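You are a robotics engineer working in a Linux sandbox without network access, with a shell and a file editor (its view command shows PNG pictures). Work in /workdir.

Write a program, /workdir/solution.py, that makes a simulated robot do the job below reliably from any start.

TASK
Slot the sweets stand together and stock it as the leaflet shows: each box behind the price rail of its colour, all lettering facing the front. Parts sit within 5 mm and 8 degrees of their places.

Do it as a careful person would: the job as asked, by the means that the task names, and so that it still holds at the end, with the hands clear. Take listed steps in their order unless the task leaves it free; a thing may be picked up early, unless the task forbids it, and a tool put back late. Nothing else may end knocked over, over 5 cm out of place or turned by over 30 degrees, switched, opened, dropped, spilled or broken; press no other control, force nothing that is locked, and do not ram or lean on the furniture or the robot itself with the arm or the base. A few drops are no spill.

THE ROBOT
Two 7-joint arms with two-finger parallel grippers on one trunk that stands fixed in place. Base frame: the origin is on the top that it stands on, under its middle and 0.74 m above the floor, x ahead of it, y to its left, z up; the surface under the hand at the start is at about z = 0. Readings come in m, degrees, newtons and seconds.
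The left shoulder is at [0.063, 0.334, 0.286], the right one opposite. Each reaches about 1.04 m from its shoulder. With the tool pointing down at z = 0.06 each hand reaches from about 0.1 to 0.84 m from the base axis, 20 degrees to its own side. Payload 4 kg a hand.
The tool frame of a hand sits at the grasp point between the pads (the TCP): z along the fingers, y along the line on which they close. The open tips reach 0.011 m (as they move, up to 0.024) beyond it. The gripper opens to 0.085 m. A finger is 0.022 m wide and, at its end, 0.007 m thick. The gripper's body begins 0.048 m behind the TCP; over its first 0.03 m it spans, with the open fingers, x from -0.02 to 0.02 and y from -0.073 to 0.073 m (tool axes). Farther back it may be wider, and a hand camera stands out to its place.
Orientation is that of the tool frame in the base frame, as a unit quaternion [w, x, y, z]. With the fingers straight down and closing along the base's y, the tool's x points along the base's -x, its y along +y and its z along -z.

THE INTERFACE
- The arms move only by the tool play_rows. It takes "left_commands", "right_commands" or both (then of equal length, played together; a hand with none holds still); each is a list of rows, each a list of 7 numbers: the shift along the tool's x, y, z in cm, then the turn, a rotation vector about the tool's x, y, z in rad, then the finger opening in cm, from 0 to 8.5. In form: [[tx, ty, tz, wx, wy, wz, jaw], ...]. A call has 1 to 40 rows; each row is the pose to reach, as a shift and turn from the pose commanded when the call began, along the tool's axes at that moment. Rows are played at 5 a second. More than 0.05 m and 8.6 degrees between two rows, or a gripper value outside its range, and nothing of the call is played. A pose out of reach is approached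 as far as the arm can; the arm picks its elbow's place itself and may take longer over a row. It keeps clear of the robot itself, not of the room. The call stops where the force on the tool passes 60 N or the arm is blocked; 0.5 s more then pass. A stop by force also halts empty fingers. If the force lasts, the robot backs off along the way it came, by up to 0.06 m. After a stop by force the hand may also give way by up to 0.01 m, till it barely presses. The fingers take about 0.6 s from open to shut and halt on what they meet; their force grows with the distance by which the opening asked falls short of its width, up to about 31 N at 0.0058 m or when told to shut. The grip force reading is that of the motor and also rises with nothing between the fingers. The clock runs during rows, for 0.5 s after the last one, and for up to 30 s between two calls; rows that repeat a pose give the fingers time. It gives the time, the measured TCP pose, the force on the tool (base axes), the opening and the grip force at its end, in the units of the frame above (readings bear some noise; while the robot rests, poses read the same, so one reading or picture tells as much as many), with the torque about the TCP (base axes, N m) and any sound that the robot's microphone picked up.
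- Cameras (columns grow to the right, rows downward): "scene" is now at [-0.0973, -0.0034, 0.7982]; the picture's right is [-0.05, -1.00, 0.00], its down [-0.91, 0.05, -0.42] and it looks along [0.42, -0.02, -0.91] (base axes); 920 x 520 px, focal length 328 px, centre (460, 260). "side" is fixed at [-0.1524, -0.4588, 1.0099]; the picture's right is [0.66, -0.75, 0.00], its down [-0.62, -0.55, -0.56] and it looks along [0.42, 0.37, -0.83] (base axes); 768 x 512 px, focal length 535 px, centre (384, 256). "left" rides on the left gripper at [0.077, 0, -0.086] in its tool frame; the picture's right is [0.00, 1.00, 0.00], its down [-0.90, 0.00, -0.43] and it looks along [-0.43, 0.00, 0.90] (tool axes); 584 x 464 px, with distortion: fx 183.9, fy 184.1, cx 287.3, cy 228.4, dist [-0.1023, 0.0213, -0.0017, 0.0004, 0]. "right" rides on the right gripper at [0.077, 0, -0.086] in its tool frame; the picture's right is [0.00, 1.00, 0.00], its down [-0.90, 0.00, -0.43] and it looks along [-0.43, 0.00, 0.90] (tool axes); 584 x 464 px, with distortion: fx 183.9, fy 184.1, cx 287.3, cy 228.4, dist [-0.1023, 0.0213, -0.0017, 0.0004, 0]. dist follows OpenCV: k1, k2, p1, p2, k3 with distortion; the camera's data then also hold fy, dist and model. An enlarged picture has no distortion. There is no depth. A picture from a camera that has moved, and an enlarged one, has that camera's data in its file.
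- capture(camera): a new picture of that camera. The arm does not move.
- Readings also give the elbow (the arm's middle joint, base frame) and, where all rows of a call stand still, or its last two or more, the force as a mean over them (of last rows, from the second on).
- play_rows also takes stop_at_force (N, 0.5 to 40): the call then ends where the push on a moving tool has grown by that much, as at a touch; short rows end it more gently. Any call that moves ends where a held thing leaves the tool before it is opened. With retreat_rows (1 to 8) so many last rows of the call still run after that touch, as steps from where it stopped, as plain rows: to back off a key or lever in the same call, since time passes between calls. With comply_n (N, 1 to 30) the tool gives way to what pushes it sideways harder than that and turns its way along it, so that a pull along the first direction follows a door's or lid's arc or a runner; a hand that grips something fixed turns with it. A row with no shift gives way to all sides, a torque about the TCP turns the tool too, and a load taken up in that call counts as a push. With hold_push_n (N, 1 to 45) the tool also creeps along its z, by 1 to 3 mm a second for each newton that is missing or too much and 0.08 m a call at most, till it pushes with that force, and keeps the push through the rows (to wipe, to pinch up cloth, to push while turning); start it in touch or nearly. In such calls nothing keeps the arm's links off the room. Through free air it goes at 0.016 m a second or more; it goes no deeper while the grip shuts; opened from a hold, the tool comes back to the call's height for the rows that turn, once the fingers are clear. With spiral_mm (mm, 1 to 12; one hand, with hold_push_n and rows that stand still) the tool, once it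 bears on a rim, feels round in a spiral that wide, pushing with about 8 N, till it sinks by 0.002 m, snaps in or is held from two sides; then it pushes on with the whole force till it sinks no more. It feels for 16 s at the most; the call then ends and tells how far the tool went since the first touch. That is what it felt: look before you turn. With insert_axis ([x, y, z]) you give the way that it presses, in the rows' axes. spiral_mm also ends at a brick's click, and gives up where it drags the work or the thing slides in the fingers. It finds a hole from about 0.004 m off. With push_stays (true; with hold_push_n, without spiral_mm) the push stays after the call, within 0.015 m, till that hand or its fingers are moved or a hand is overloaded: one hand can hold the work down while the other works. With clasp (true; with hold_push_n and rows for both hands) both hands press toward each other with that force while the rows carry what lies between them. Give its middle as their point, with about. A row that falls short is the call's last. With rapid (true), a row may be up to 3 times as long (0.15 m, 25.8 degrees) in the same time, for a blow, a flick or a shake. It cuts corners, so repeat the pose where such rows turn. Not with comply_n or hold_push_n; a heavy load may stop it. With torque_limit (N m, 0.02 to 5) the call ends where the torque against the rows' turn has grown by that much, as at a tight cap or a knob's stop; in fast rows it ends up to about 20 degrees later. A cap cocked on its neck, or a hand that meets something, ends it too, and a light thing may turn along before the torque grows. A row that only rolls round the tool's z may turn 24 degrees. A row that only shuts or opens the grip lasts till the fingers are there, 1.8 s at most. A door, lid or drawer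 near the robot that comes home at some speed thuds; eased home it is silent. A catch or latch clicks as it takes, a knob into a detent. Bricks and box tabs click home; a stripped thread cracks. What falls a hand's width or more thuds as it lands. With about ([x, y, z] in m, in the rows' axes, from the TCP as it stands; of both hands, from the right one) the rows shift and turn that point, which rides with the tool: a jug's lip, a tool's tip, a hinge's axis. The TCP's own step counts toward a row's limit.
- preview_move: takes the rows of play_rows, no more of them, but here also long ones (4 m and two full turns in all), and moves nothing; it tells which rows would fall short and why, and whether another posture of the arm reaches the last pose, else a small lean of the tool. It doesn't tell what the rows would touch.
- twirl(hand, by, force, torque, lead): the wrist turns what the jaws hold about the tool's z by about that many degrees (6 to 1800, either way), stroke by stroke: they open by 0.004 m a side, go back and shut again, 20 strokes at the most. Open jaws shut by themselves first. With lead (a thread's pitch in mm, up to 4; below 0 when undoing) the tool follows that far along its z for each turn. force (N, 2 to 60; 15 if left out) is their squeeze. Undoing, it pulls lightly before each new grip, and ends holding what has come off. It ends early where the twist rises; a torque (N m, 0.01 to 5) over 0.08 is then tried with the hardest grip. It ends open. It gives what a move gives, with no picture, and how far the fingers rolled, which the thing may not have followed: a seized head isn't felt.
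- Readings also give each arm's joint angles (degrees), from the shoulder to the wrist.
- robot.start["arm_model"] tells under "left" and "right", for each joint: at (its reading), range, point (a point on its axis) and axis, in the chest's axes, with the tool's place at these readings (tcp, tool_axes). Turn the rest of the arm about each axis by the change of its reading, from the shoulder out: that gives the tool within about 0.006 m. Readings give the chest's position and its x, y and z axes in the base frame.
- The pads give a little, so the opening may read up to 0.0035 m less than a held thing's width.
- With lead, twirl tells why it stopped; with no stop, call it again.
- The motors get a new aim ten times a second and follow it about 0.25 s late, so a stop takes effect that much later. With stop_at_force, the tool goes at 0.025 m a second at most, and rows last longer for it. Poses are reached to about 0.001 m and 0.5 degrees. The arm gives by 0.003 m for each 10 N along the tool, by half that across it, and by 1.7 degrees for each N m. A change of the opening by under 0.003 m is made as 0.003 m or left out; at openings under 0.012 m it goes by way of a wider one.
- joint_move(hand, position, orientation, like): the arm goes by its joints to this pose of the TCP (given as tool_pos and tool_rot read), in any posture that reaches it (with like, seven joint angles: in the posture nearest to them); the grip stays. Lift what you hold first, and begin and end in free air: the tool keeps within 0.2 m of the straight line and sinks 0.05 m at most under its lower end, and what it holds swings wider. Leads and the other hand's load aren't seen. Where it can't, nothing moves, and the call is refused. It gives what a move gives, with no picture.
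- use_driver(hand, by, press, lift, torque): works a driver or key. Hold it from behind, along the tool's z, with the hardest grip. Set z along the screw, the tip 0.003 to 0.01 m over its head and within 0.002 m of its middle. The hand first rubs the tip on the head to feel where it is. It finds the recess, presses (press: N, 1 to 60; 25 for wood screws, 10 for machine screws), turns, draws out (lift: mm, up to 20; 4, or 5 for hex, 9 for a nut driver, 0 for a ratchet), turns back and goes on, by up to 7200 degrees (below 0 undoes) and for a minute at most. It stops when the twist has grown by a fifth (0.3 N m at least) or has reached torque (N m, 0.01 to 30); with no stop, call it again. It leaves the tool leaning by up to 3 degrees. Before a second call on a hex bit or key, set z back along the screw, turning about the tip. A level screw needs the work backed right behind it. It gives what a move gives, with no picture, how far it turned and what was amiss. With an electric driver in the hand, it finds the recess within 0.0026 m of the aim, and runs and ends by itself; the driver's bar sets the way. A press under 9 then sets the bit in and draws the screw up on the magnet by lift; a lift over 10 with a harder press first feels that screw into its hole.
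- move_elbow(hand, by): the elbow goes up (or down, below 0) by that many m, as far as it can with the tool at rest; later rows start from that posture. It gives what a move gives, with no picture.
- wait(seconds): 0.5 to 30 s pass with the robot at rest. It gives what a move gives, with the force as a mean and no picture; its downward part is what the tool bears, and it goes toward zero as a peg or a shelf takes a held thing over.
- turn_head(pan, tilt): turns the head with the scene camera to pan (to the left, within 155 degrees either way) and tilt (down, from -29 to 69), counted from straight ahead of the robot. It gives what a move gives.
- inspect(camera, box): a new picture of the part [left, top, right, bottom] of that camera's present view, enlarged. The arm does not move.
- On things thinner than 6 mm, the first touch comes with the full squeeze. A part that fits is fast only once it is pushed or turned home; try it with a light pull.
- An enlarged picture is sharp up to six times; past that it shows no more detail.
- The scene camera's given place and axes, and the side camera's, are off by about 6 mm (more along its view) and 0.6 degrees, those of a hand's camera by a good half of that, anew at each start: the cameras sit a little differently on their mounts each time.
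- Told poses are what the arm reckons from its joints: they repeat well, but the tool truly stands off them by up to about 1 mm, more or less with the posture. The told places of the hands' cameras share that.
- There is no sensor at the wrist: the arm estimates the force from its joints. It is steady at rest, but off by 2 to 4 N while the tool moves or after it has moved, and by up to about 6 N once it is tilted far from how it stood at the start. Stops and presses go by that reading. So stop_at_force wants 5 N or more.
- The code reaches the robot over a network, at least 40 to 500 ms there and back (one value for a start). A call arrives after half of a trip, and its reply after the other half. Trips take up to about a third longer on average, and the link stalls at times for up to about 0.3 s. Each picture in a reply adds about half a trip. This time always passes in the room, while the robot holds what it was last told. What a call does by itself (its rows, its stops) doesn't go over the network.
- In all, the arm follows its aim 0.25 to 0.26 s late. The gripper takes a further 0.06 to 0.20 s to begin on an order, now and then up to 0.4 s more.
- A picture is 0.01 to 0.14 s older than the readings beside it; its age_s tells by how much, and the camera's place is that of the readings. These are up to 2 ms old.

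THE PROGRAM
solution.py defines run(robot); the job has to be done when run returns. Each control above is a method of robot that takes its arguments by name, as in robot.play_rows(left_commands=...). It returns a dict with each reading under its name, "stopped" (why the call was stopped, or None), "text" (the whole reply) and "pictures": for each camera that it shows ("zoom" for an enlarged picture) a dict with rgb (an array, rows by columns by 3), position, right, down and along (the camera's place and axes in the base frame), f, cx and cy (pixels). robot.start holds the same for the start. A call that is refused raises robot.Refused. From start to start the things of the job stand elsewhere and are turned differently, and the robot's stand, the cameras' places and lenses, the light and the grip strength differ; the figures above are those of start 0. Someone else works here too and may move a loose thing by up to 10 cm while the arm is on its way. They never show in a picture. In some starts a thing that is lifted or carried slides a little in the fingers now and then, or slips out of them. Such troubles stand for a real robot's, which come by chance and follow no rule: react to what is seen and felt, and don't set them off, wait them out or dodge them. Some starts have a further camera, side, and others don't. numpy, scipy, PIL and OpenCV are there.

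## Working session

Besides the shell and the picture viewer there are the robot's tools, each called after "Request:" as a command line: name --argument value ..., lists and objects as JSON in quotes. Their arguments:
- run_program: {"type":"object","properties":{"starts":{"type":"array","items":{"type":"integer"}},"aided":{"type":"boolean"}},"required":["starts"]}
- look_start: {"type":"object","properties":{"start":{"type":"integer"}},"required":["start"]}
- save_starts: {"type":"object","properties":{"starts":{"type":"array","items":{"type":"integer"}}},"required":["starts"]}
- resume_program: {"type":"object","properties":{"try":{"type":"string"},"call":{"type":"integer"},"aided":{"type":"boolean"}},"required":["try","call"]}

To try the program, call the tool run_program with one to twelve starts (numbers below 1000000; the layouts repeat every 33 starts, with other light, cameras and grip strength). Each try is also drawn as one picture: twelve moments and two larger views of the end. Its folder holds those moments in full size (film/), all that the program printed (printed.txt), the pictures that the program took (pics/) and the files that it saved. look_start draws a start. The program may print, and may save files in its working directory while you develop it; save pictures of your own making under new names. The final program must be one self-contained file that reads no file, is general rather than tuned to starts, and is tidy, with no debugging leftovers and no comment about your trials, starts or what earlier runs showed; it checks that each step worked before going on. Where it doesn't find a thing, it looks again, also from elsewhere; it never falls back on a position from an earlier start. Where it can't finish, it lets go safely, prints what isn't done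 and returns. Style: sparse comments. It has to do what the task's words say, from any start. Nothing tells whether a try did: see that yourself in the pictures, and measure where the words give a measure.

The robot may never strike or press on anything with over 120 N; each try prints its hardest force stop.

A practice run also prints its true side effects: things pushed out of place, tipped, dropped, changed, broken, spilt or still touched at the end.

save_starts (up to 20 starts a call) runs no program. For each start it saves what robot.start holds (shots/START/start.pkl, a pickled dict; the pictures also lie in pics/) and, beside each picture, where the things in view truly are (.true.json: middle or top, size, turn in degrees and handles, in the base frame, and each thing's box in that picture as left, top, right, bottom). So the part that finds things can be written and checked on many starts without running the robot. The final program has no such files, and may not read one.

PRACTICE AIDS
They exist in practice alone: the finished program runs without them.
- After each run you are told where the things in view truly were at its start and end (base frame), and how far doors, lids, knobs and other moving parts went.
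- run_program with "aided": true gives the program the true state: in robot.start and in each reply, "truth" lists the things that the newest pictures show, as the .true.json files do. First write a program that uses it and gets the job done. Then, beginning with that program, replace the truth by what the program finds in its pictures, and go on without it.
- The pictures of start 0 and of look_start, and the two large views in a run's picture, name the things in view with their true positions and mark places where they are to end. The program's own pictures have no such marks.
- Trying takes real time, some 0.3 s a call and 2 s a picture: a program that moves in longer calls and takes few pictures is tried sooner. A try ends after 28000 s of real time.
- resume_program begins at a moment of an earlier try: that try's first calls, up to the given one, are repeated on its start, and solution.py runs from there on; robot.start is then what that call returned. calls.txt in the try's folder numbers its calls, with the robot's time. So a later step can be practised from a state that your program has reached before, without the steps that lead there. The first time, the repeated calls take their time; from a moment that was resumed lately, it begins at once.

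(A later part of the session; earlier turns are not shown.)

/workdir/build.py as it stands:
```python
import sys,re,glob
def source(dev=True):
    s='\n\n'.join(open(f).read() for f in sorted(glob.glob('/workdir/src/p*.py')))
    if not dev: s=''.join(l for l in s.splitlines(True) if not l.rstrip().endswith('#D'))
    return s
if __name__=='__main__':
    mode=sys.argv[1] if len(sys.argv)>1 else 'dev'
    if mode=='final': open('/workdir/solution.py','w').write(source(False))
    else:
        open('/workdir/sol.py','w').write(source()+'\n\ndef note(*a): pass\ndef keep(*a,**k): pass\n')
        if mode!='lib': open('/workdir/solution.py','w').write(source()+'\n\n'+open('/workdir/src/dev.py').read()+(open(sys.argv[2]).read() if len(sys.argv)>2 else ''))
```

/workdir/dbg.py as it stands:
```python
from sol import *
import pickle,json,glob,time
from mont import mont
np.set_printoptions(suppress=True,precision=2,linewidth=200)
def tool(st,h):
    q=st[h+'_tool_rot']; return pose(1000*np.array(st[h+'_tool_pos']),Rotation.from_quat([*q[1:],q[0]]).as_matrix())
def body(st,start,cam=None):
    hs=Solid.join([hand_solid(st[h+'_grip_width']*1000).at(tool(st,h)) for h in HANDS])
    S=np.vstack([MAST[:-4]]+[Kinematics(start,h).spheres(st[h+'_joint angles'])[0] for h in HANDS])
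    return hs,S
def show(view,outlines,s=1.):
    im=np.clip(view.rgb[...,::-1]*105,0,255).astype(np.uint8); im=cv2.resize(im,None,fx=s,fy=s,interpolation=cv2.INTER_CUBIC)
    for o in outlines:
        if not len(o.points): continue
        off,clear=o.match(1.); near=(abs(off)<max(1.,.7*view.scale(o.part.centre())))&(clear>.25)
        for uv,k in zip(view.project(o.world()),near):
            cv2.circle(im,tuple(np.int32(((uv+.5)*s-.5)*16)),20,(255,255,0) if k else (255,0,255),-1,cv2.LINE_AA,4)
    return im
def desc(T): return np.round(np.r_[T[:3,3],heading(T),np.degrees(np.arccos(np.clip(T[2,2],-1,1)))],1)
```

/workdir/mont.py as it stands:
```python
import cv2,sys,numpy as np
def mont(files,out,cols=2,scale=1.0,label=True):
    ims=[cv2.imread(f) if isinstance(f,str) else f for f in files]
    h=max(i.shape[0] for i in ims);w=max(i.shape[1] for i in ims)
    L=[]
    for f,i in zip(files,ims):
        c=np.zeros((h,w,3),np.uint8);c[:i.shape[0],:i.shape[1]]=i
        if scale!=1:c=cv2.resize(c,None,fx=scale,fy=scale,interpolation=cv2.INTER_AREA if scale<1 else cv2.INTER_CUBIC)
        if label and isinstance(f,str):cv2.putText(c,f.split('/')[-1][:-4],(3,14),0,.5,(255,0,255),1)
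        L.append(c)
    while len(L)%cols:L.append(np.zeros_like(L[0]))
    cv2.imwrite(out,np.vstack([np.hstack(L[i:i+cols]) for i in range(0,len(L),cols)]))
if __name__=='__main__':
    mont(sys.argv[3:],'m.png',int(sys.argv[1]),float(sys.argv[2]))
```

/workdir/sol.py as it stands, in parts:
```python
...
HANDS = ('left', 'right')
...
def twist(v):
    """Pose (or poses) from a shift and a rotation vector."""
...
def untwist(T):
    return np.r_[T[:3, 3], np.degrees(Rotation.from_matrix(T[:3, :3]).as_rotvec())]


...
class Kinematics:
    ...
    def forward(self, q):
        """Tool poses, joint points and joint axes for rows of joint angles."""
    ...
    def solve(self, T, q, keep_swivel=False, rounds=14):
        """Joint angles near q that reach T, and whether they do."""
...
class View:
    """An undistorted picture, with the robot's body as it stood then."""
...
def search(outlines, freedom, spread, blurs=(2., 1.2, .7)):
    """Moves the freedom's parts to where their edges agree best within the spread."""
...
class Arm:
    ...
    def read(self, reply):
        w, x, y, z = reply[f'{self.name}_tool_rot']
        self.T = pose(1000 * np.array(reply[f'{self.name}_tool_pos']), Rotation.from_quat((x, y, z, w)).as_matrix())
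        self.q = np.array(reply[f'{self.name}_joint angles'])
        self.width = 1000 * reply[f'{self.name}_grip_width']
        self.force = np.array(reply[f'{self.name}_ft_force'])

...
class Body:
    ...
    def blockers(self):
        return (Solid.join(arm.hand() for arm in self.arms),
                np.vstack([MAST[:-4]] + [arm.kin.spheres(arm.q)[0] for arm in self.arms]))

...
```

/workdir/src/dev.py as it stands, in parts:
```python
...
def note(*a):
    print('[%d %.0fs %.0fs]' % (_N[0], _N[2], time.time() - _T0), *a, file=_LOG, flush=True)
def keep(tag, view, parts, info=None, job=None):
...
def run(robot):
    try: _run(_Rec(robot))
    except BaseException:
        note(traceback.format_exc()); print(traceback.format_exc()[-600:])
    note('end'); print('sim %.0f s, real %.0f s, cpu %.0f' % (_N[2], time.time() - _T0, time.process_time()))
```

Request:
run_program --starts '[0,4]'

```text
start 0: the program ran to its end; ended at 61 s after 25 calls; force stops 0; side effects: none; picture: runs/007_start0/film.png
truly, at the start (base frame, m): stepped side middle [0.318, -0.362, 0.106], turned -91.0 degrees; stepped side middle [0.362, -0.363, 0.106], turned -91.0 degrees; white shelf middle [0.218, 0.293, 0.018], turned -77.0 degrees; red price rail middle [0.186, -0.361, 0.023], turned -91.0 degrees; toffee box middle [0.196, -0.012, 0.028], turned -63.0 degrees; toffee box middle [0.111, -0.183, 0.028], turned 90.0 degrees; toffee box middle [0.093, 0.033, 0.028], turned -108.0 degrees; white shelf middle [0.305, 0.283, 0.018], turned 96.0 degrees; green price rail middle [0.23, -0.361, 0.023], turned -91.0 degrees; mint box middle [0.201, -0.134, 0.028], turned -83.0 degrees; mint box middle [0.197, 0.131, 0.028], turned -85.0 degrees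; mint box middle [0.099, -0.104, 0.028], turned -110.0 degrees; white shelf middle [0.393, 0.333, 0.018], turned -77.0 degrees; blue price rail middle [0.142, -0.361, 0.023], turned -91.0 degrees; gum box middle [0.198, 0.056, 0.028], turned -89.0 degrees; gum box middle [0.108, -0.028, 0.028], turned -94.0 degrees
truly, at the end (base frame, m): stepped side middle [0.318, -0.362, 0.106], turned -91.0 degrees; stepped side middle [0.362, -0.363, 0.106], turned -91.0 degrees; white shelf middle [0.218, 0.293, 0.018], turned -77.0 degrees; red price rail middle [0.186, -0.361, 0.023], turned -91.0 degrees; toffee box middle [0.196, -0.012, 0.028], turned -63.0 degrees; toffee box middle [0.111, -0.183, 0.028], turned 90.0 degrees; toffee box middle [0.093, 0.033, 0.028], turned -108.0 degrees; white shelf middle [0.305, 0.283, 0.018], turned 96.0 degrees; green price rail middle [0.23, -0.361, 0.023], turned -91.0 degrees; mint box middle [0.201, -0.134, 0.028], turned -83.0 degrees; mint box middle [0.197, 0.131, 0.028], turned -85.0 degrees; mint box middle [0.099, -0.104, 0.028], turned -110.0 degrees; white shelf middle [0.393, 0.333, 0.018], turned -77.0 degrees; blue price rail middle [0.142, -0.361, 0.023], turned -91.0 degrees; gum box middle [0.198, 0.056, 0.028], turned -89.0 degrees; gum box middle [0.108, -0.028, 0.028], turned -94.0 degrees
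sim 60 s, real 170 s, cpu 12

start 4: the program ran to its end; ended at 63 s after 33 calls; force stops 0; side effects: none; picture: runs/007_start4/film.png
truly, at the start (base frame, m): stepped side middle [0.422, -0.174, 0.106], turned -79.0 degrees; stepped side middle [0.465, -0.166, 0.106], turned -79.0 degrees; white shelf middle [0.149, 0.502, 0.009], turned -177.0 degrees; red price rail middle [0.292, -0.198, 0.023], turned -79.0 degrees; toffee box middle [0.267, 0.188, 0.028], turned -98.0 degrees; toffee box middle [0.16, 0.005, 0.028], turned -81.0 degrees; toffee box middle [0.234, 0.333, 0.028], turned 82.0 degrees; white shelf middle [0.334, 0.495, 0.018], turned -91.0 degrees; green price rail middle [0.335, -0.19, 0.023], turned -79.0 degrees; mint box middle [0.266, 0.039, 0.028], turned -98.0 degrees; mint box middle [0.179, 0.242, 0.028], turned -79.0 degrees; mint box middle [0.186, 0.091, 0.028], turned -52.0 degrees; white shelf middle [0.445, 0.458, 0.018], turned -110.0 degrees; blue price rail middle [0.249, -0.206, 0.023], turned -79.0 degrees; gum box middle [0.284, 0.336, 0.028], turned -96.0 degrees; gum box middle [0.161, 0.168, 0.028], turned -89.0 degrees
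truly, at the end (base frame, m): stepped side middle [0.422, -0.174, 0.106], turned -79.0 degrees; stepped side middle [0.465, -0.166, 0.106], turned -79.0 degrees; white shelf middle [0.149, 0.502, 0.009], turned -177.0 degrees; red price rail middle [0.292, -0.198, 0.023], turned -79.0 degrees; toffee box middle [0.267, 0.188, 0.028], turned -98.0 degrees; toffee box middle [0.16, 0.005, 0.028], turned -81.0 degrees; toffee box middle [0.234, 0.333, 0.028], turned 82.0 degrees; white shelf middle [0.334, 0.495, 0.018], turned -91.0 degrees; green price rail middle [0.335, -0.19, 0.023], turned -79.0 degrees; mint box middle [0.266, 0.039, 0.028], turned -98.0 degrees; mint box middle [0.179, 0.242, 0.028], turned -79.0 degrees; mint box middle [0.186, 0.091, 0.028], turned -52.0 degrees; white shelf middle [0.445, 0.458, 0.018], turned -110.0 degrees; blue price rail middle [0.249, -0.206, 0.023], turned -79.0 degrees; gum box middle [0.284, 0.336, 0.028], turned -96.0 degrees; gum box middle [0.161, 0.168, 0.028], turned -89.0 degrees
sim 63 s, real 175 s, cpu 13
```

```bash
cd /workdir; cat runs/007_start0/log.txt | cut -c1-330; cat runs/007_start0/calls.txt | tr '\n' ';'; grep -v found runs/007_start4/log.txt | cut -c1-330; python3 mont.py 2 1 runs/007_start0/k*stock.jpg
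```

```text
[0 0s 0s] route right 0 1 0 [  0. -25.   0.  70.   0. 105. -90.]
[1 4s 10s] route left 0 1 0 [  0. -25.   0.  70.   0. 105.  90.]
[5 8s 25s] keep 1 base [array([  0.9 , 181.36])]
[5 8s 25s] route left 0 1 0 [62. 22.  0. 95. 21. 60. 98.]
[7 13s 38s] route left 0 1 0 [ 48.  10.   0. 114.  -0.  48.   1.]
[9 20s 53s] route left 0 1 0 [ 35.  22.   0.  95. -21.  61. -97.]
[11 26s 70s] calibration left [-6.61  1.66 -7.49  0.17 -0.    0.55] [365.43 -31.43   5.72   0.04   0.06  -0.21] [array([-7.77, -1.64,  0.12, -0.06,  0.01, -0.01]), array([ 3.22,  6.69,  4.26,  0.1 , -0.04,  0.01]), array([ 4.52, -6.18, -2.8 , -0.05,  0.02,  0.02])]
[11 26s 70s] keep 2 calibration [  0.56 100.2 ]
[11 26s 70s] keep 3 calibration [  0.9  148.49]
[11 26s 70s] keep 4 calibration [  0.78 127.44]
[11 26s 70s] route left 0 1 0 [  41.  -30.    0.  111.    4.   92. -147.]
[13 30s 80s] route left 0 1 0 [  0. -25.   0.  70.   0. 105. -90.]
[14 34s 90s] route right 0 1 0 [  60.   18.  -20.  109.   29.   60. -109.]
[16 38s 101s] route right 0 1 0 [ 44.   3.   0. 120.  -0.  49.   1.]
[18 45s 119s] route right 0 1 0 [ 12.  17.   0. 108. -22.  58. 104.]
[20 52s 136s] calibration right [-0.72  3.26 -2.61  0.31 -0.   -0.17] [366.47 -40.05  -0.02  -0.02   0.05  -0.1 ] [array([ 0.2 ,  0.24,  0.13,  0.03, -0.03, -0.  ]), array([ 0.33,  0.26, -0.04,  0.06, -0.05, -0.02]), array([-0.53, -0.35, -0.08, -0.07,  0.08,  0.02])]
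[20 52s 136s] keep 5 calibration [  0.94 167.05]
[20 52s 136s] keep 6 calibration [  0.82 141.57]
[20 52s 136s] keep 7 calibration [  0.75 124.43]
[20 52s 136s] route right 0 1 0 [-45. -29.   0. 110.  -5.  91. 152.]
[22 55s 146s] route right 0 1 0 [  0. -25.   0.  70.   0. 105.  90.]
[25 60s 161s] scene (np.float64(0.9388031795208633), np.float64(190.01376353502275)) [ 2.29  3.02 -6.32 -0.16  0.88 -0.2 ]
[25 60s 161s] scene (np.float64(0.9341462945985228), np.float64(189.07121002674103)) [ 3.56  3.29 -6.47 -0.14  0.79 -0.18]
[25 60s 165s] found white shelf [208.3 290.1  18.1  -0.3  -3.1  12.6] 161
[25 60s 165s] found white shelf [396.1 335.    8.3   1.   -0.1  13.4] 151
[25 60s 165s] found white shelf [ 307.9  285.2    7.4    0.7    1.9 -173.1] 145
[25 60s 167s] found red box [195.5 -12.   -0.5  -0.5  -0.5  26.4] 39
[25 60s 167s] found red box [ 109.1 -182.7   -0.5   -0.6    0.8  179.6] 37
[25 60s 167s] found red box [ 81.   25.5  -0.2   0.2   0.1 161.9] 24
[25 60s 168s] found green box [ 199.1 -134.2   -0.4   -0.5   -0.3    6.2] 31
[25 60s 168s] found green box [186.9 125.5  -0.2  -0.1   0.    5.1] 29
[25 60s 168s] found green box [  97.8 -103.    -0.3   -0.4   -0.2  159.6] 28
[25 60s 170s] found blue box [197.1  56.1  -0.4  -0.1  -0.5   0.3] 37
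[25 60s 170s] found blue box [208.7 -75.   -0.1   0.2  -0.3  -0.1] 31
[25 60s 170s] found blue box [106.6 -27.8  -0.1   0.1  -0.1  -3.7] 19
[25 60s 170s] keep 8 stock [('header', 'yellow'), ('rail', 'red'), ('rail', 'green'), ('rail', 'blue'), ('side', 'tan'), ('side', 'tan')]
[25 60s 170s] keep 9 stock [('header', 'yellow'), ('rail', 'red'), ('rail', 'green'), ('rail', 'blue'), ('side', 'tan'), ('side', 'tan')]
[25 60s 170s] keep 10 stock [('header', 'yellow'), ('rail', 'red'), ('rail', 'green'), ('rail', 'blue'), ('side', 'tan'), ('side', 'tan')]
[25 60s 170s] keep 11 stock [('header', 'yellow'), ('rail', 'red'), ('rail', 'green'), ('rail', 'blue'), ('side', 'tan'), ('side', 'tan')]
[25 60s 170s] lacking [('header', 'yellow'), ('rail', 'red'), ('rail', 'green'), ('rail', 'blue'), ('side', 'tan'), ('side', 'tan')]
[25 60s 170s] end
1 4.1 s joint_move;2 7.2 s joint_move;3 8.5 s turn_head;4 8.8 s capture;5 9.2 s inspect;6 13.4 s joint_move;7 13.7 s inspect;8 19.7 s joint_move;9 20.0 s inspect;10 26.1 s joint_move;11 26.3 s inspect;12 30.1 s joint_move;13 30.4 s inspect;14 34.2 s joint_move;15 37.9 s joint_move;16 38.2 s inspect;17 45.0 s joint_move;18 45.2 s inspect;19 51.5 s joint_move;20 51.8 s inspect;21 55.4 s joint_move;22 55.7 s inspect;23 59.8 s joint_move;24 60.2 s inspect;25 60.6 s inspect;[0 0s 0s] route left 0 1 0 [  0. -25.   0.  70.   0. 105. -90.]
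[1 4s 9s] route right 0 1 0 [  0. -25.   0.  70.   0. 105.  90.]
[5 8s 23s] keep 1 base [array([  0.78, 159.24])]
[5 8s 23s] route right 0 1 0 [  0. -25.   0.  70.   0. 105.  90.]
[6 10s 26s] route left 0 1 0 [   6.   16.    0.  104.  -21.   60. -121.]
[8 13s 34s] route right 0 1 0 [  0. -25.   0.  70.   0. 105.  90.]
[9 14s 36s] route left 0 1 0 [ 24.  -2.   0. 125.  -0.  48.   2.]
[11 21s 55s] route right 0 1 0 [  0. -25.   0.  70.   0. 105.  90.]
[12 22s 57s] route left 0 1 0 [ 42.  12.   0. 109.  22.  58.  94.]
[14 28s 73s] calibration left [-0.81 -1.79 -2.5  -0.49 -0.08  0.36] [417.56 161.26   0.02   0.06   0.03   0.08] [array([ 0.15, -0.58, -0.31, -0.12, -0.02, -0.01]), array([-0.16,  0.33,  0.26,  0.07,  0.02,  0.02]), array([-0.02,  0.1 , -0.01,  0.03,  0.  ,  0.  ])]
[14 28s 73s] keep 2 calibration [  0.84 139.02]
[14 28s 73s] keep 3 calibration [  0.9  154.75]
[14 28s 73s] keep 4 calibration [  0.92 157.03]
[14 28s 73s] route right 0 1 0 [  0. -25.   0.  70.   0. 105.  90.]
[15 29s 76s] route left 0 1 0 [-15. -28.  20. 111.  10.  87.  56.]
[17 33s 86s] route left 0 1 0 [  0. -25.   0.  70.   0. 105.  90.]
[18 35s 93s] route right 0 1 0 [ 32.  41.   0.  68. -20.  70. 117.]
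[20 39s 104s] route left 0 1 0 [  0. -25.   0.  70.   0. 105.  90.]
[21 40s 106s] route right 0 1 0 [54. 26.  0. 89. -0. 56.  1.]
[23 47s 123s] route left 0 1 0 [  0. -25.   0.  70.   0. 105.  90.]
[24 48s 125s] route right 0 1 0 [  75.   41.    0.   69.   20.   70. -116.]
[26 55s 142s] calibration right [-1.67  2.52 -0.06  0.07  0.1  -0.29] [416.69 160.16  -0.03   0.02  -0.01   0.25] [array([ 0.1 , -0.13, -0.12, -0.02, -0.02, -0.  ]), array([ 0.21,  0.05,  0.07, -0.  , -0.02, -0.03]), array([-0.35,  0.16,  0.06,  0.03,  0.04,  0.03])]
[26 55s 142s] keep 5 calibration [  0.73 132.62]
[26 55s 142s] keep 6 calibration [  0.87 150.56]
[26 55s 142s] keep 7 calibration [  0.94 166.39]
[26 55s 142s] route left 0 1 0 [  0. -25.   0.  70.   0. 105.  90.]
[27 56s 145s] route right 0 1 0 [  20.  -17.  -20.  104.   -6.   84. -121.]
[29 60s 154s] route left 0 1 0 [  0. -25.   0.  70.   0. 105.  90.]
[30 61s 156s] route right 0 1 0 [  0. -25.   0.  70.   0. 105. -90.]
[33 63s 164s] scene (np.float64(0.8786443499418406), np.float64(182.75802478790285)) [ 5.22 -3.23 11.23  0.08 -0.03 -0.21]
[33 63s 164s] scene (np.float64(0.9064585999227487), np.float64(188.54338878393173)) [ 5.6  -1.62 11.15  0.16 -0.06 -0.19]
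[33 63s 174s] keep 8 stock [('header', 'yellow'), ('rail', 'red'), ('rail', 'green'), ('rail', 'blue'), ('side', 'tan'), ('side', 'tan')]
[33 63s 175s] keep 9 stock [('header', 'yellow'), ('rail', 'red'), ('rail', 'green'), ('rail', 'blue'), ('side', 'tan'), ('side', 'tan')]
[33 63s 175s] keep 10 stock [('header', 'yellow'), ('rail', 'red'), ('rail', 'green'), ('rail', 'blue'), ('side', 'tan'), ('side', 'tan')]
[33 63s 175s] keep 11 stock [('header', 'yellow'), ('rail', 'red'), ('rail', 'green'), ('rail', 'blue'), ('side', 'tan'), ('side', 'tan')]
[33 63s 175s] lacking [('header', 'yellow'), ('rail', 'red'), ('rail', 'green'), ('rail', 'blue'), ('side', 'tan'), ('side', 'tan')]
[33 63s 175s] end
```

View /workdir/m.png

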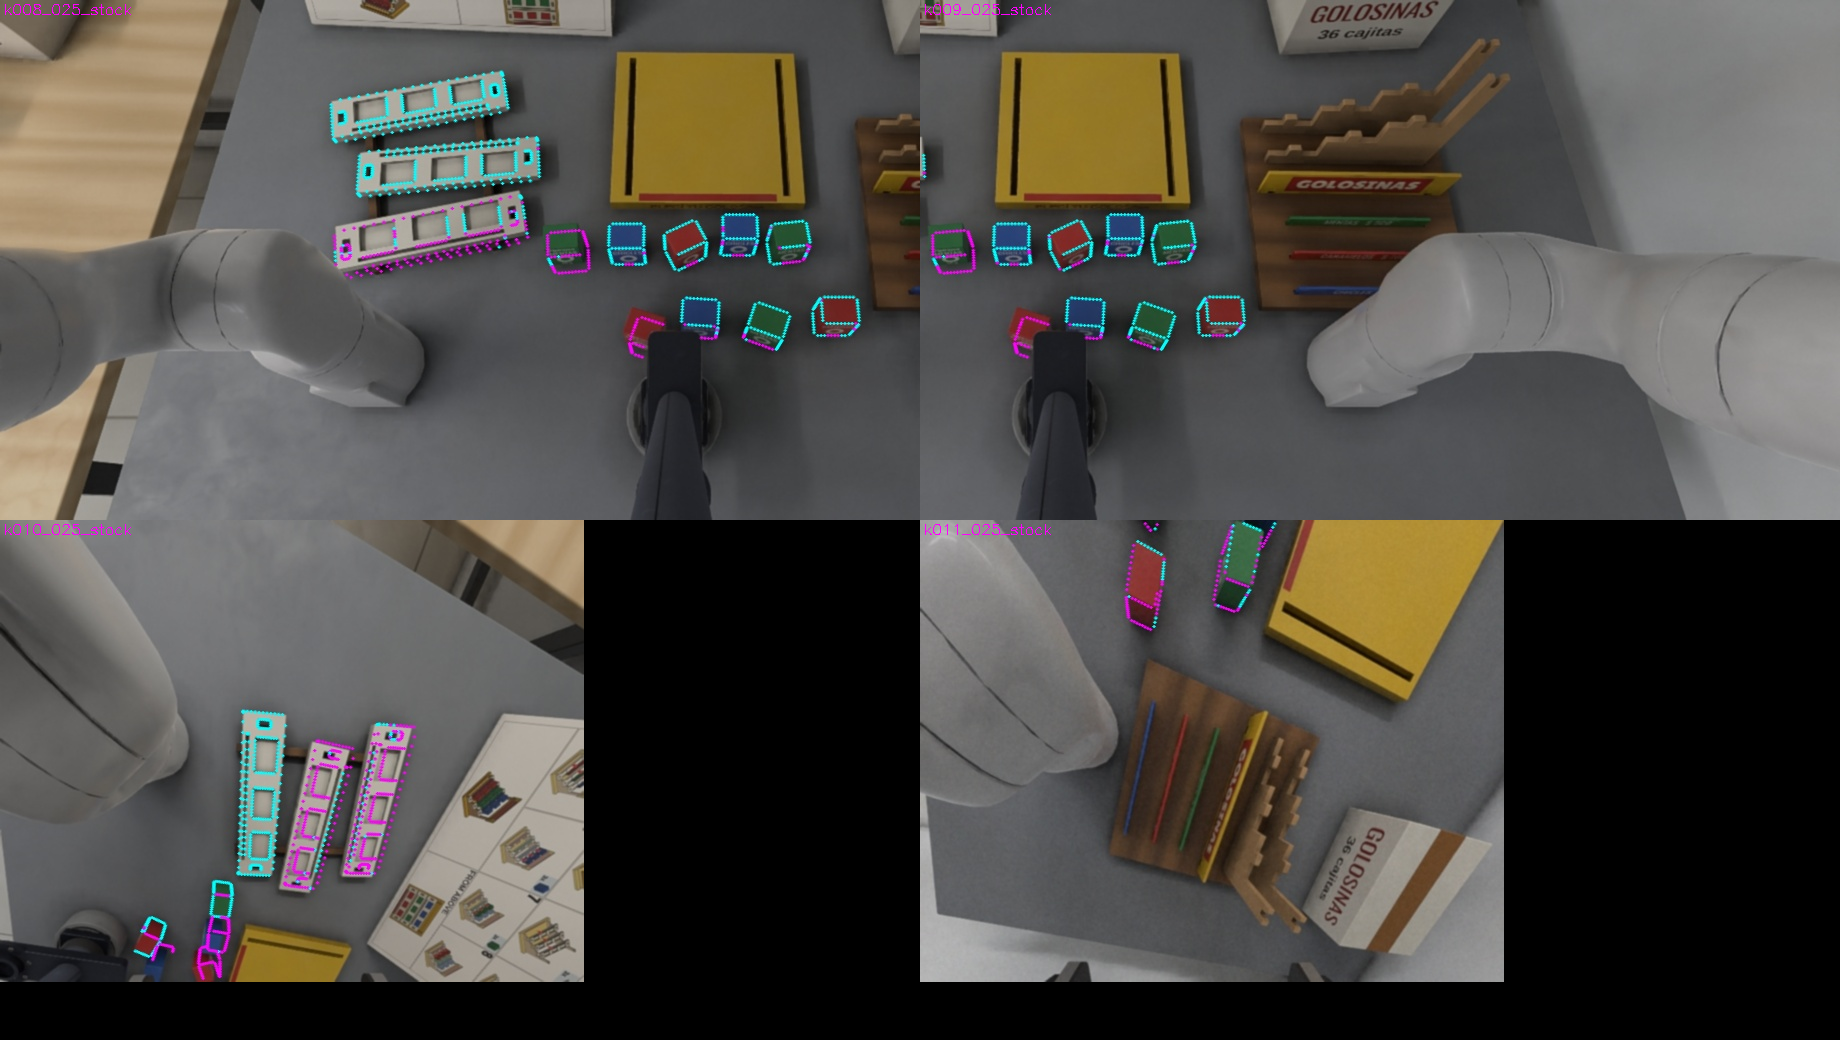

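```bash
cd /workdir && ls -l --time-style=full-iso runs/007_start0 runs/007_start4 | awk '{print $7,$9}' | grep -E "k001|k011|log|film" ; ls runs/007_start0/pics | grep png | tr '\n' ' '; cat > replay.py <<'E'
"""python3 replay.py runs/NNN_startS [maxcall]: runs the present code against the recorded replies, in out/"""
import sys,os,pickle,glob,cv2,shutil,types
sys.path.insert(0,'/workdir')
import build
class Diverged(BaseException): pass
def records(d):
    f=open(d+'/replies.pkl','rb'); out=[]
    while True:
        try: out.append(pickle.load(f))
        except EOFError: break
    pics=sorted(p for p in glob.glob(d+'/pics/*.png'))
    for name,k,r in out:
        for c,p in r.get('pictures',{}).items():
            m=[x for x in pics if x.endswith('_'+c+'.png')]
            if m: p['file']=m[0]; pics.remove(m[0])
    return out
def load(r):
    r=dict(r)
    if 'pictures' in r: r['pictures']={c:dict(p,rgb=cv2.imread(p['file'])[...,::-1].copy()) for c,p in r['pictures'].items() if 'file' in p}
    return r
class Replay:
    class Refused(Exception): pass
    def __init__(s,d,limit=1e9):
        s.rec=records(os.path.abspath(d)); s.start=load(s.rec[0][2]); s.i=0; s.limit=limit
    def __getattr__(s,name):
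        def f(**k):
            s.i+=1
            # moves that the new code leaves out or adds are passed over
            while name in('inspect','capture') and s.i<len(s.rec) and s.rec[s.i][0] not in('inspect','capture') and LOOSE: s.i+=1
            if s.i>=len(s.rec) or s.i>s.limit: raise Diverged('end of record')
            if s.rec[s.i][0]!=name: raise Diverged(f'{s.i}: {name} but recorded {s.rec[s.i][0]}')
            r=s.rec[s.i][2]
            if 'refused' in r: raise s.Refused(r['refused'])
            return load(r)
        return f
LOOSE=False
def module(dev=True):
    m=types.ModuleType('solm'); src=build.source()+'\n\n'+(open('/workdir/src/dev.py').read() if dev else 'def note(*a): pass\ndef keep(*a,**k): pass\n')
    open('/tmp/solm.py','w').write(src); sys.modules['solm']=m; exec(compile(src,'/tmp/solm.py','exec'),m.__dict__); return m
def fresh():
    shutil.rmtree('/workdir/out',ignore_errors=True); os.makedirs('/workdir/out'); os.chdir('/workdir/out')
def views(m,d):
    """all enlarged pictures of a run as (call, camera name, View), and the Body"""
    R=Replay(d); body=m.Body(R); out=[]; n=0
    for name,k,r in R.rec[1:]:
        if 'refused' in r: continue
        n+=1
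        if 'left_tool_pos' in r:
            for a in body.arms: a.read(r)
        if name=='inspect': out.append((n,k['camera'],m.View(load(r)['pictures']['zoom'],body.cameras[k['camera']],*body.blockers())))
    return out,body
if __name__=='__main__':
    R=Replay(sys.argv[1],int(sys.argv[2]) if len(sys.argv)>2 else 1e9); fresh(); m=module(); m.run(R)
E
cat > t_ik.py <<'E'
from dbg import *
import re
for run,s in(('004_start7',7),('005_start7',7)):
    st=pickle.load(open(f'shots/{s}/start.pkl','rb')); K={h:Kinematics(st,h) for h in HANDS}
    last={}; 
    for l in open(f'runs/{run}/log.txt'):
        m=re.search(r"q (\[[^\]]*\])",l)
        if 'joint_move' in l: h=re.search("'hand': '(\w+)'",l)[1]; jm=True; continue
        if not m: continue
        q=np.array(eval(m[1]))
        if l.startswith('   q'): last[h]=q; continue
        best=None
        for hh in HANDS:
            a=last.get(hh,np.array(st[hh+'_joint angles'])); A,B=K[hh].forward([a,q])[0]
            v=untwist(inv(A)@B); p=a
            for t in np.linspace(0,1,25)[1:]: p=K[hh].solve(A@twist(v*t),p)[0][0]
            e=abs(p-q).max()
            if best is None or e<best[0]: best=(e,hh,a,p)
        e,hh,a,p=best; last[hh]=q
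        if abs(a-q).max()>15: print(hh,a.round(),q.round(),(p-q).round())
E
python3 t_ik.py | head -40; python3 mont.py 3 1 runs/007_start0/k00[234]*.jpg
```

```text
15:46:49.444357782 film
00:00:00.000000000 film.png
15:44:11.884826600 k001_005_base.jpg
15:46:36.429192246 k011_025_stock.jpg
15:46:36.436357234 log.txt
15:46:54.912358013 film
00:00:00.000000000 film.png
15:44:09.579090201 k001_005_base.jpg
15:46:41.314498070 k011_033_stock.jpg
15:46:41.320357440 log.txt
000_left.png 000_right.png 000_scene.png 000_side.png 005_scene.png 006_zoom.png 008_zoom.png 011_zoom.png 014_zoom.png 016_zoom.png 020_zoom.png 023_zoom.png 026_zoom.png 028_zoom.png 031_zoom.png 032_zoom.png left [-12.  28. -42.  88.  19.  71. 148.] [-60.  24. -66.  80.  22.  89. 175.] [ 13.  -7.  25.   0. -11.  -3.  11.]
right [-12.  19. -46.  94.  14.  73. 143.] [ 11.  38. -38.  93.  26.  59. 123.] [-1.  0. -1. -0.  1.  0. -1.]
right [ 11.  38. -38.  93.  26.  59. 123.] [  9.  28. -42.  82.  19.  77. 128.] [ 0. -0.  0.  0. -0. -0.  0.]
right [  9.  28. -42.  82.  19.  77. 128.] [ 14.  28. -26.  98.  14.  58.  75.] [ 0. -0.  0.  0. -0. -0.  0.]
right [ 14.  28. -26.  98.  14.  58.  75.] [  7.  42. -56.  90.  37.  69. 169.] [ 0. -0.  1.  0. -1. -0.  1.]
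right [  7.  42. -56.  90.  37.  69. 169.] [ 29.  14. -34. 119.  45.  45.  87.] [-3.  1. -4. -0.  1.  1. -1.]
right [ 29.  14. -34. 119.  45.  45.  87.] [ 32.  57. -32.  47.  30. 104. 126.] [ 0. -0.  0.  0. -0. -0.  0.]
right [ 32.  57. -32.  47.  30. 104. 126.] [-19.  41. -52.  92.  10.  60. 148.] [ 0. -0.  0.  0. -0. -0.  0.]
right [-19.  41. -52.  92.  10.  60. 148.] [ 11.  38. -38.  92.  26.  59. 123.] [ 0. -0.  0.  0. -0. -0.  0.]
right [ 11.  38. -38.  92.  26.  59. 123.] [-26.  14. -47. 113.  12.  58. 153.] [ 1. -0.  1.  0. -0. -0.  0.]
right [-26.  14. -47. 113.  12.  58. 153.] [-25.  33. -33. 104.  23.  50. 147.] [-1.  0. -1. -0.  1.  0. -1.]
right [-25.  33. -33. 104.  23.  50. 147.] [-18.  14. -26. 130.  36.  23. 128.] [ 0. -0.  0.  0. -0. -0.  0.]
left [-60.  24. -66.  80.  22.  89. 175.] [-37.  43. -66. 104.  44.  63. 176.] [ 1. -1.  2.  0. -2. -1.  2.]
left [-37.  43. -66. 104.  44.  63. 176.] [-10.  48. -42.  84.  41.  82. 126.] [ 1. -0.  1.  0. -1. -1.  1.]
right [-18.  14. -26. 130.  36.  23. 128.] [ -5.  -8. -10. 114.  -1.  73. 176.] [-30.  -1. -25.  -1.  -4.   0.   6.]
left [-10.  48. -42.  84.  41.  82. 126.] [-26.  26. -65.  64.  24. 103. 145.] [ 2. -2.  5.  0. -3. -1.  2.]
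left [-26.  26. -65.  64.  24. 103. 145.] [-34. -22. -38. 115. -11.  58. 175.] [-13.  -5.  -5.  -0.  -9.   3.  11.]
left [-34. -22. -38. 115. -11.  58. 175.] [-22. -36. -34. 137. -14.  36. 171.] [-4. -2. -0. -0. -5.  1.  6.]
right [ -5.  -8. -10. 114.  -1.  73. 176.] [126. -44.  64.  89.  42.  99. 175.] [-130.   49.  -71.   -2.  -49.  -17.   53.]
left [-12.  28. -42.  88.  19.  71. 148.] [ 11.  38. -38.  91.  26.  60. 124.] [ 0. -0.  0.  0. -0. -0.  0.]
left [ 11.  38. -38.  91.  26.  60. 124.] [  9.  29. -42.  81.  19.  78. 128.] [ 0. -0.  0.  0. -0. -0.  0.]
left [  9.  29. -42.  81.  19.  78. 128.] [ 14.  28. -26.  97.  14.  58.  76.] [ 0. -0.  0.  0. -0. -0.  0.]
left [ 14.  28. -26.  97.  14.  58.  76.] [  8.  39. -47.  87.  30.  67. 144.] [ 0. -0.  0.  0. -0. -0.  0.]
right [ -1.  10.   3.  85.  -1.  84. 154.] [ 34.  14. -26. 118.  42.  44.  90.] [ 6. -1.  8.  0. -2. -1.  2.]
right [ 34.  14. -26. 118.  42.  44.  90.] [ 34.  56. -26.  45.  26. 104. 130.] [ 0. -0.  0.  0. -0. -0.  0.]
right [ 34.  56. -26.  45.  26. 104. 130.] [-15.  39. -44.  89.   5.  62. 153.] [ 0. -0.  0.  0. -0. -0.  0.]
right [-15.  39. -44.  89.   5.  62. 153.] [-27.   8. -47.  83.   6.  91. 161.] [ 0. -0.  1.  0. -0. -0.  0.]
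right [ 16.  14.  -4. 102.   1.  65.  69.] [ 27.  13.   9. 102.  -2.  64. -17.] [ 1.  0.  1.  0. -0.  0.  0.]
right [ 27.  13.   9. 102.  -2.  64. -18.] [ 6. 13. -0. 93. -0. 74. 79.] [ 1. -0.  1.  0. -0. -0.  0.]
right [ 6. 13. -0. 93. -0. 74. 79.] [  8.  23.   1. 109.  -1.  49.  80.] [-1.  0. -2. -0.  1. -0. -1.]
right [  6.  26.   0. 112.  -1.  42.  80.] [ 6. 12. -1. 88. -0. 80. 79.] [ 1. -0.  1.  0. -0.  0.  0.]
right [ 6. 12. -1. 88. -0. 80. 79.] [ 39.  20.   2.  77.  -1.  83. -37.] [ 1. -0.  1.  0. -0.  0.  0.]
right [ 39.  20.   2.  77.  -1.  83. -37.] [ 5. 12. -3. 89.  1. 79. 78.] [ 1. -0.  1.  0. -0. -0.  0.]
right [ 5. 12. -3. 89.  1. 79. 78.] [  6.  24.  -0. 111.   0.  45.  79.] [-2.  0. -2. -0.  1.  0. -1.]
right [  7.  26.  -1. 111.   1.  43.  78.] [ 6. 13. -2. 93.  1. 74. 79.] [ 1. -0.  1.  0. -0. -0.  0.]
right [ 9.  9. -4. 98.  0. 73. 73.] [ 10.  23.  -4. 118.   3.  39.  70.] [ 0. -0.  0.  0. -0. -0.  0.]
right [ 11.  25.  -3. 119.   2.  35.  71.] [ 9.  7. -4. 94.  0. 78. 72.] [ 1. -0.  1.  0. -0. -0.  0.]
right [ 9.  7. -4. 94.  0. 78. 72.] [ 37.  20.  -1.  77.   0.  83. -38.] [ 0. -0.  1.  0. -0. -0.  0.]
right [ 37.  20.  -1.  77.   0.  83. -38.] [ 8.  7. -6. 94.  1. 78. 71.] [ 1. -0.  1.  0. -0. -0.  0.]
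right [ 8.  7. -6. 94.  1. 78. 71.] [ 10.  25.  -4. 119.   3.  36.  70.] [-1.  0. -2. -0.  1.  0. -1.]/workdir/t_ik.py:8: SyntaxWarning: invalid escape sequence '\w'
  if 'joint_move' in l: h=re.search("'hand': '(\w+)'",l)[1]; jm=True; continue
```

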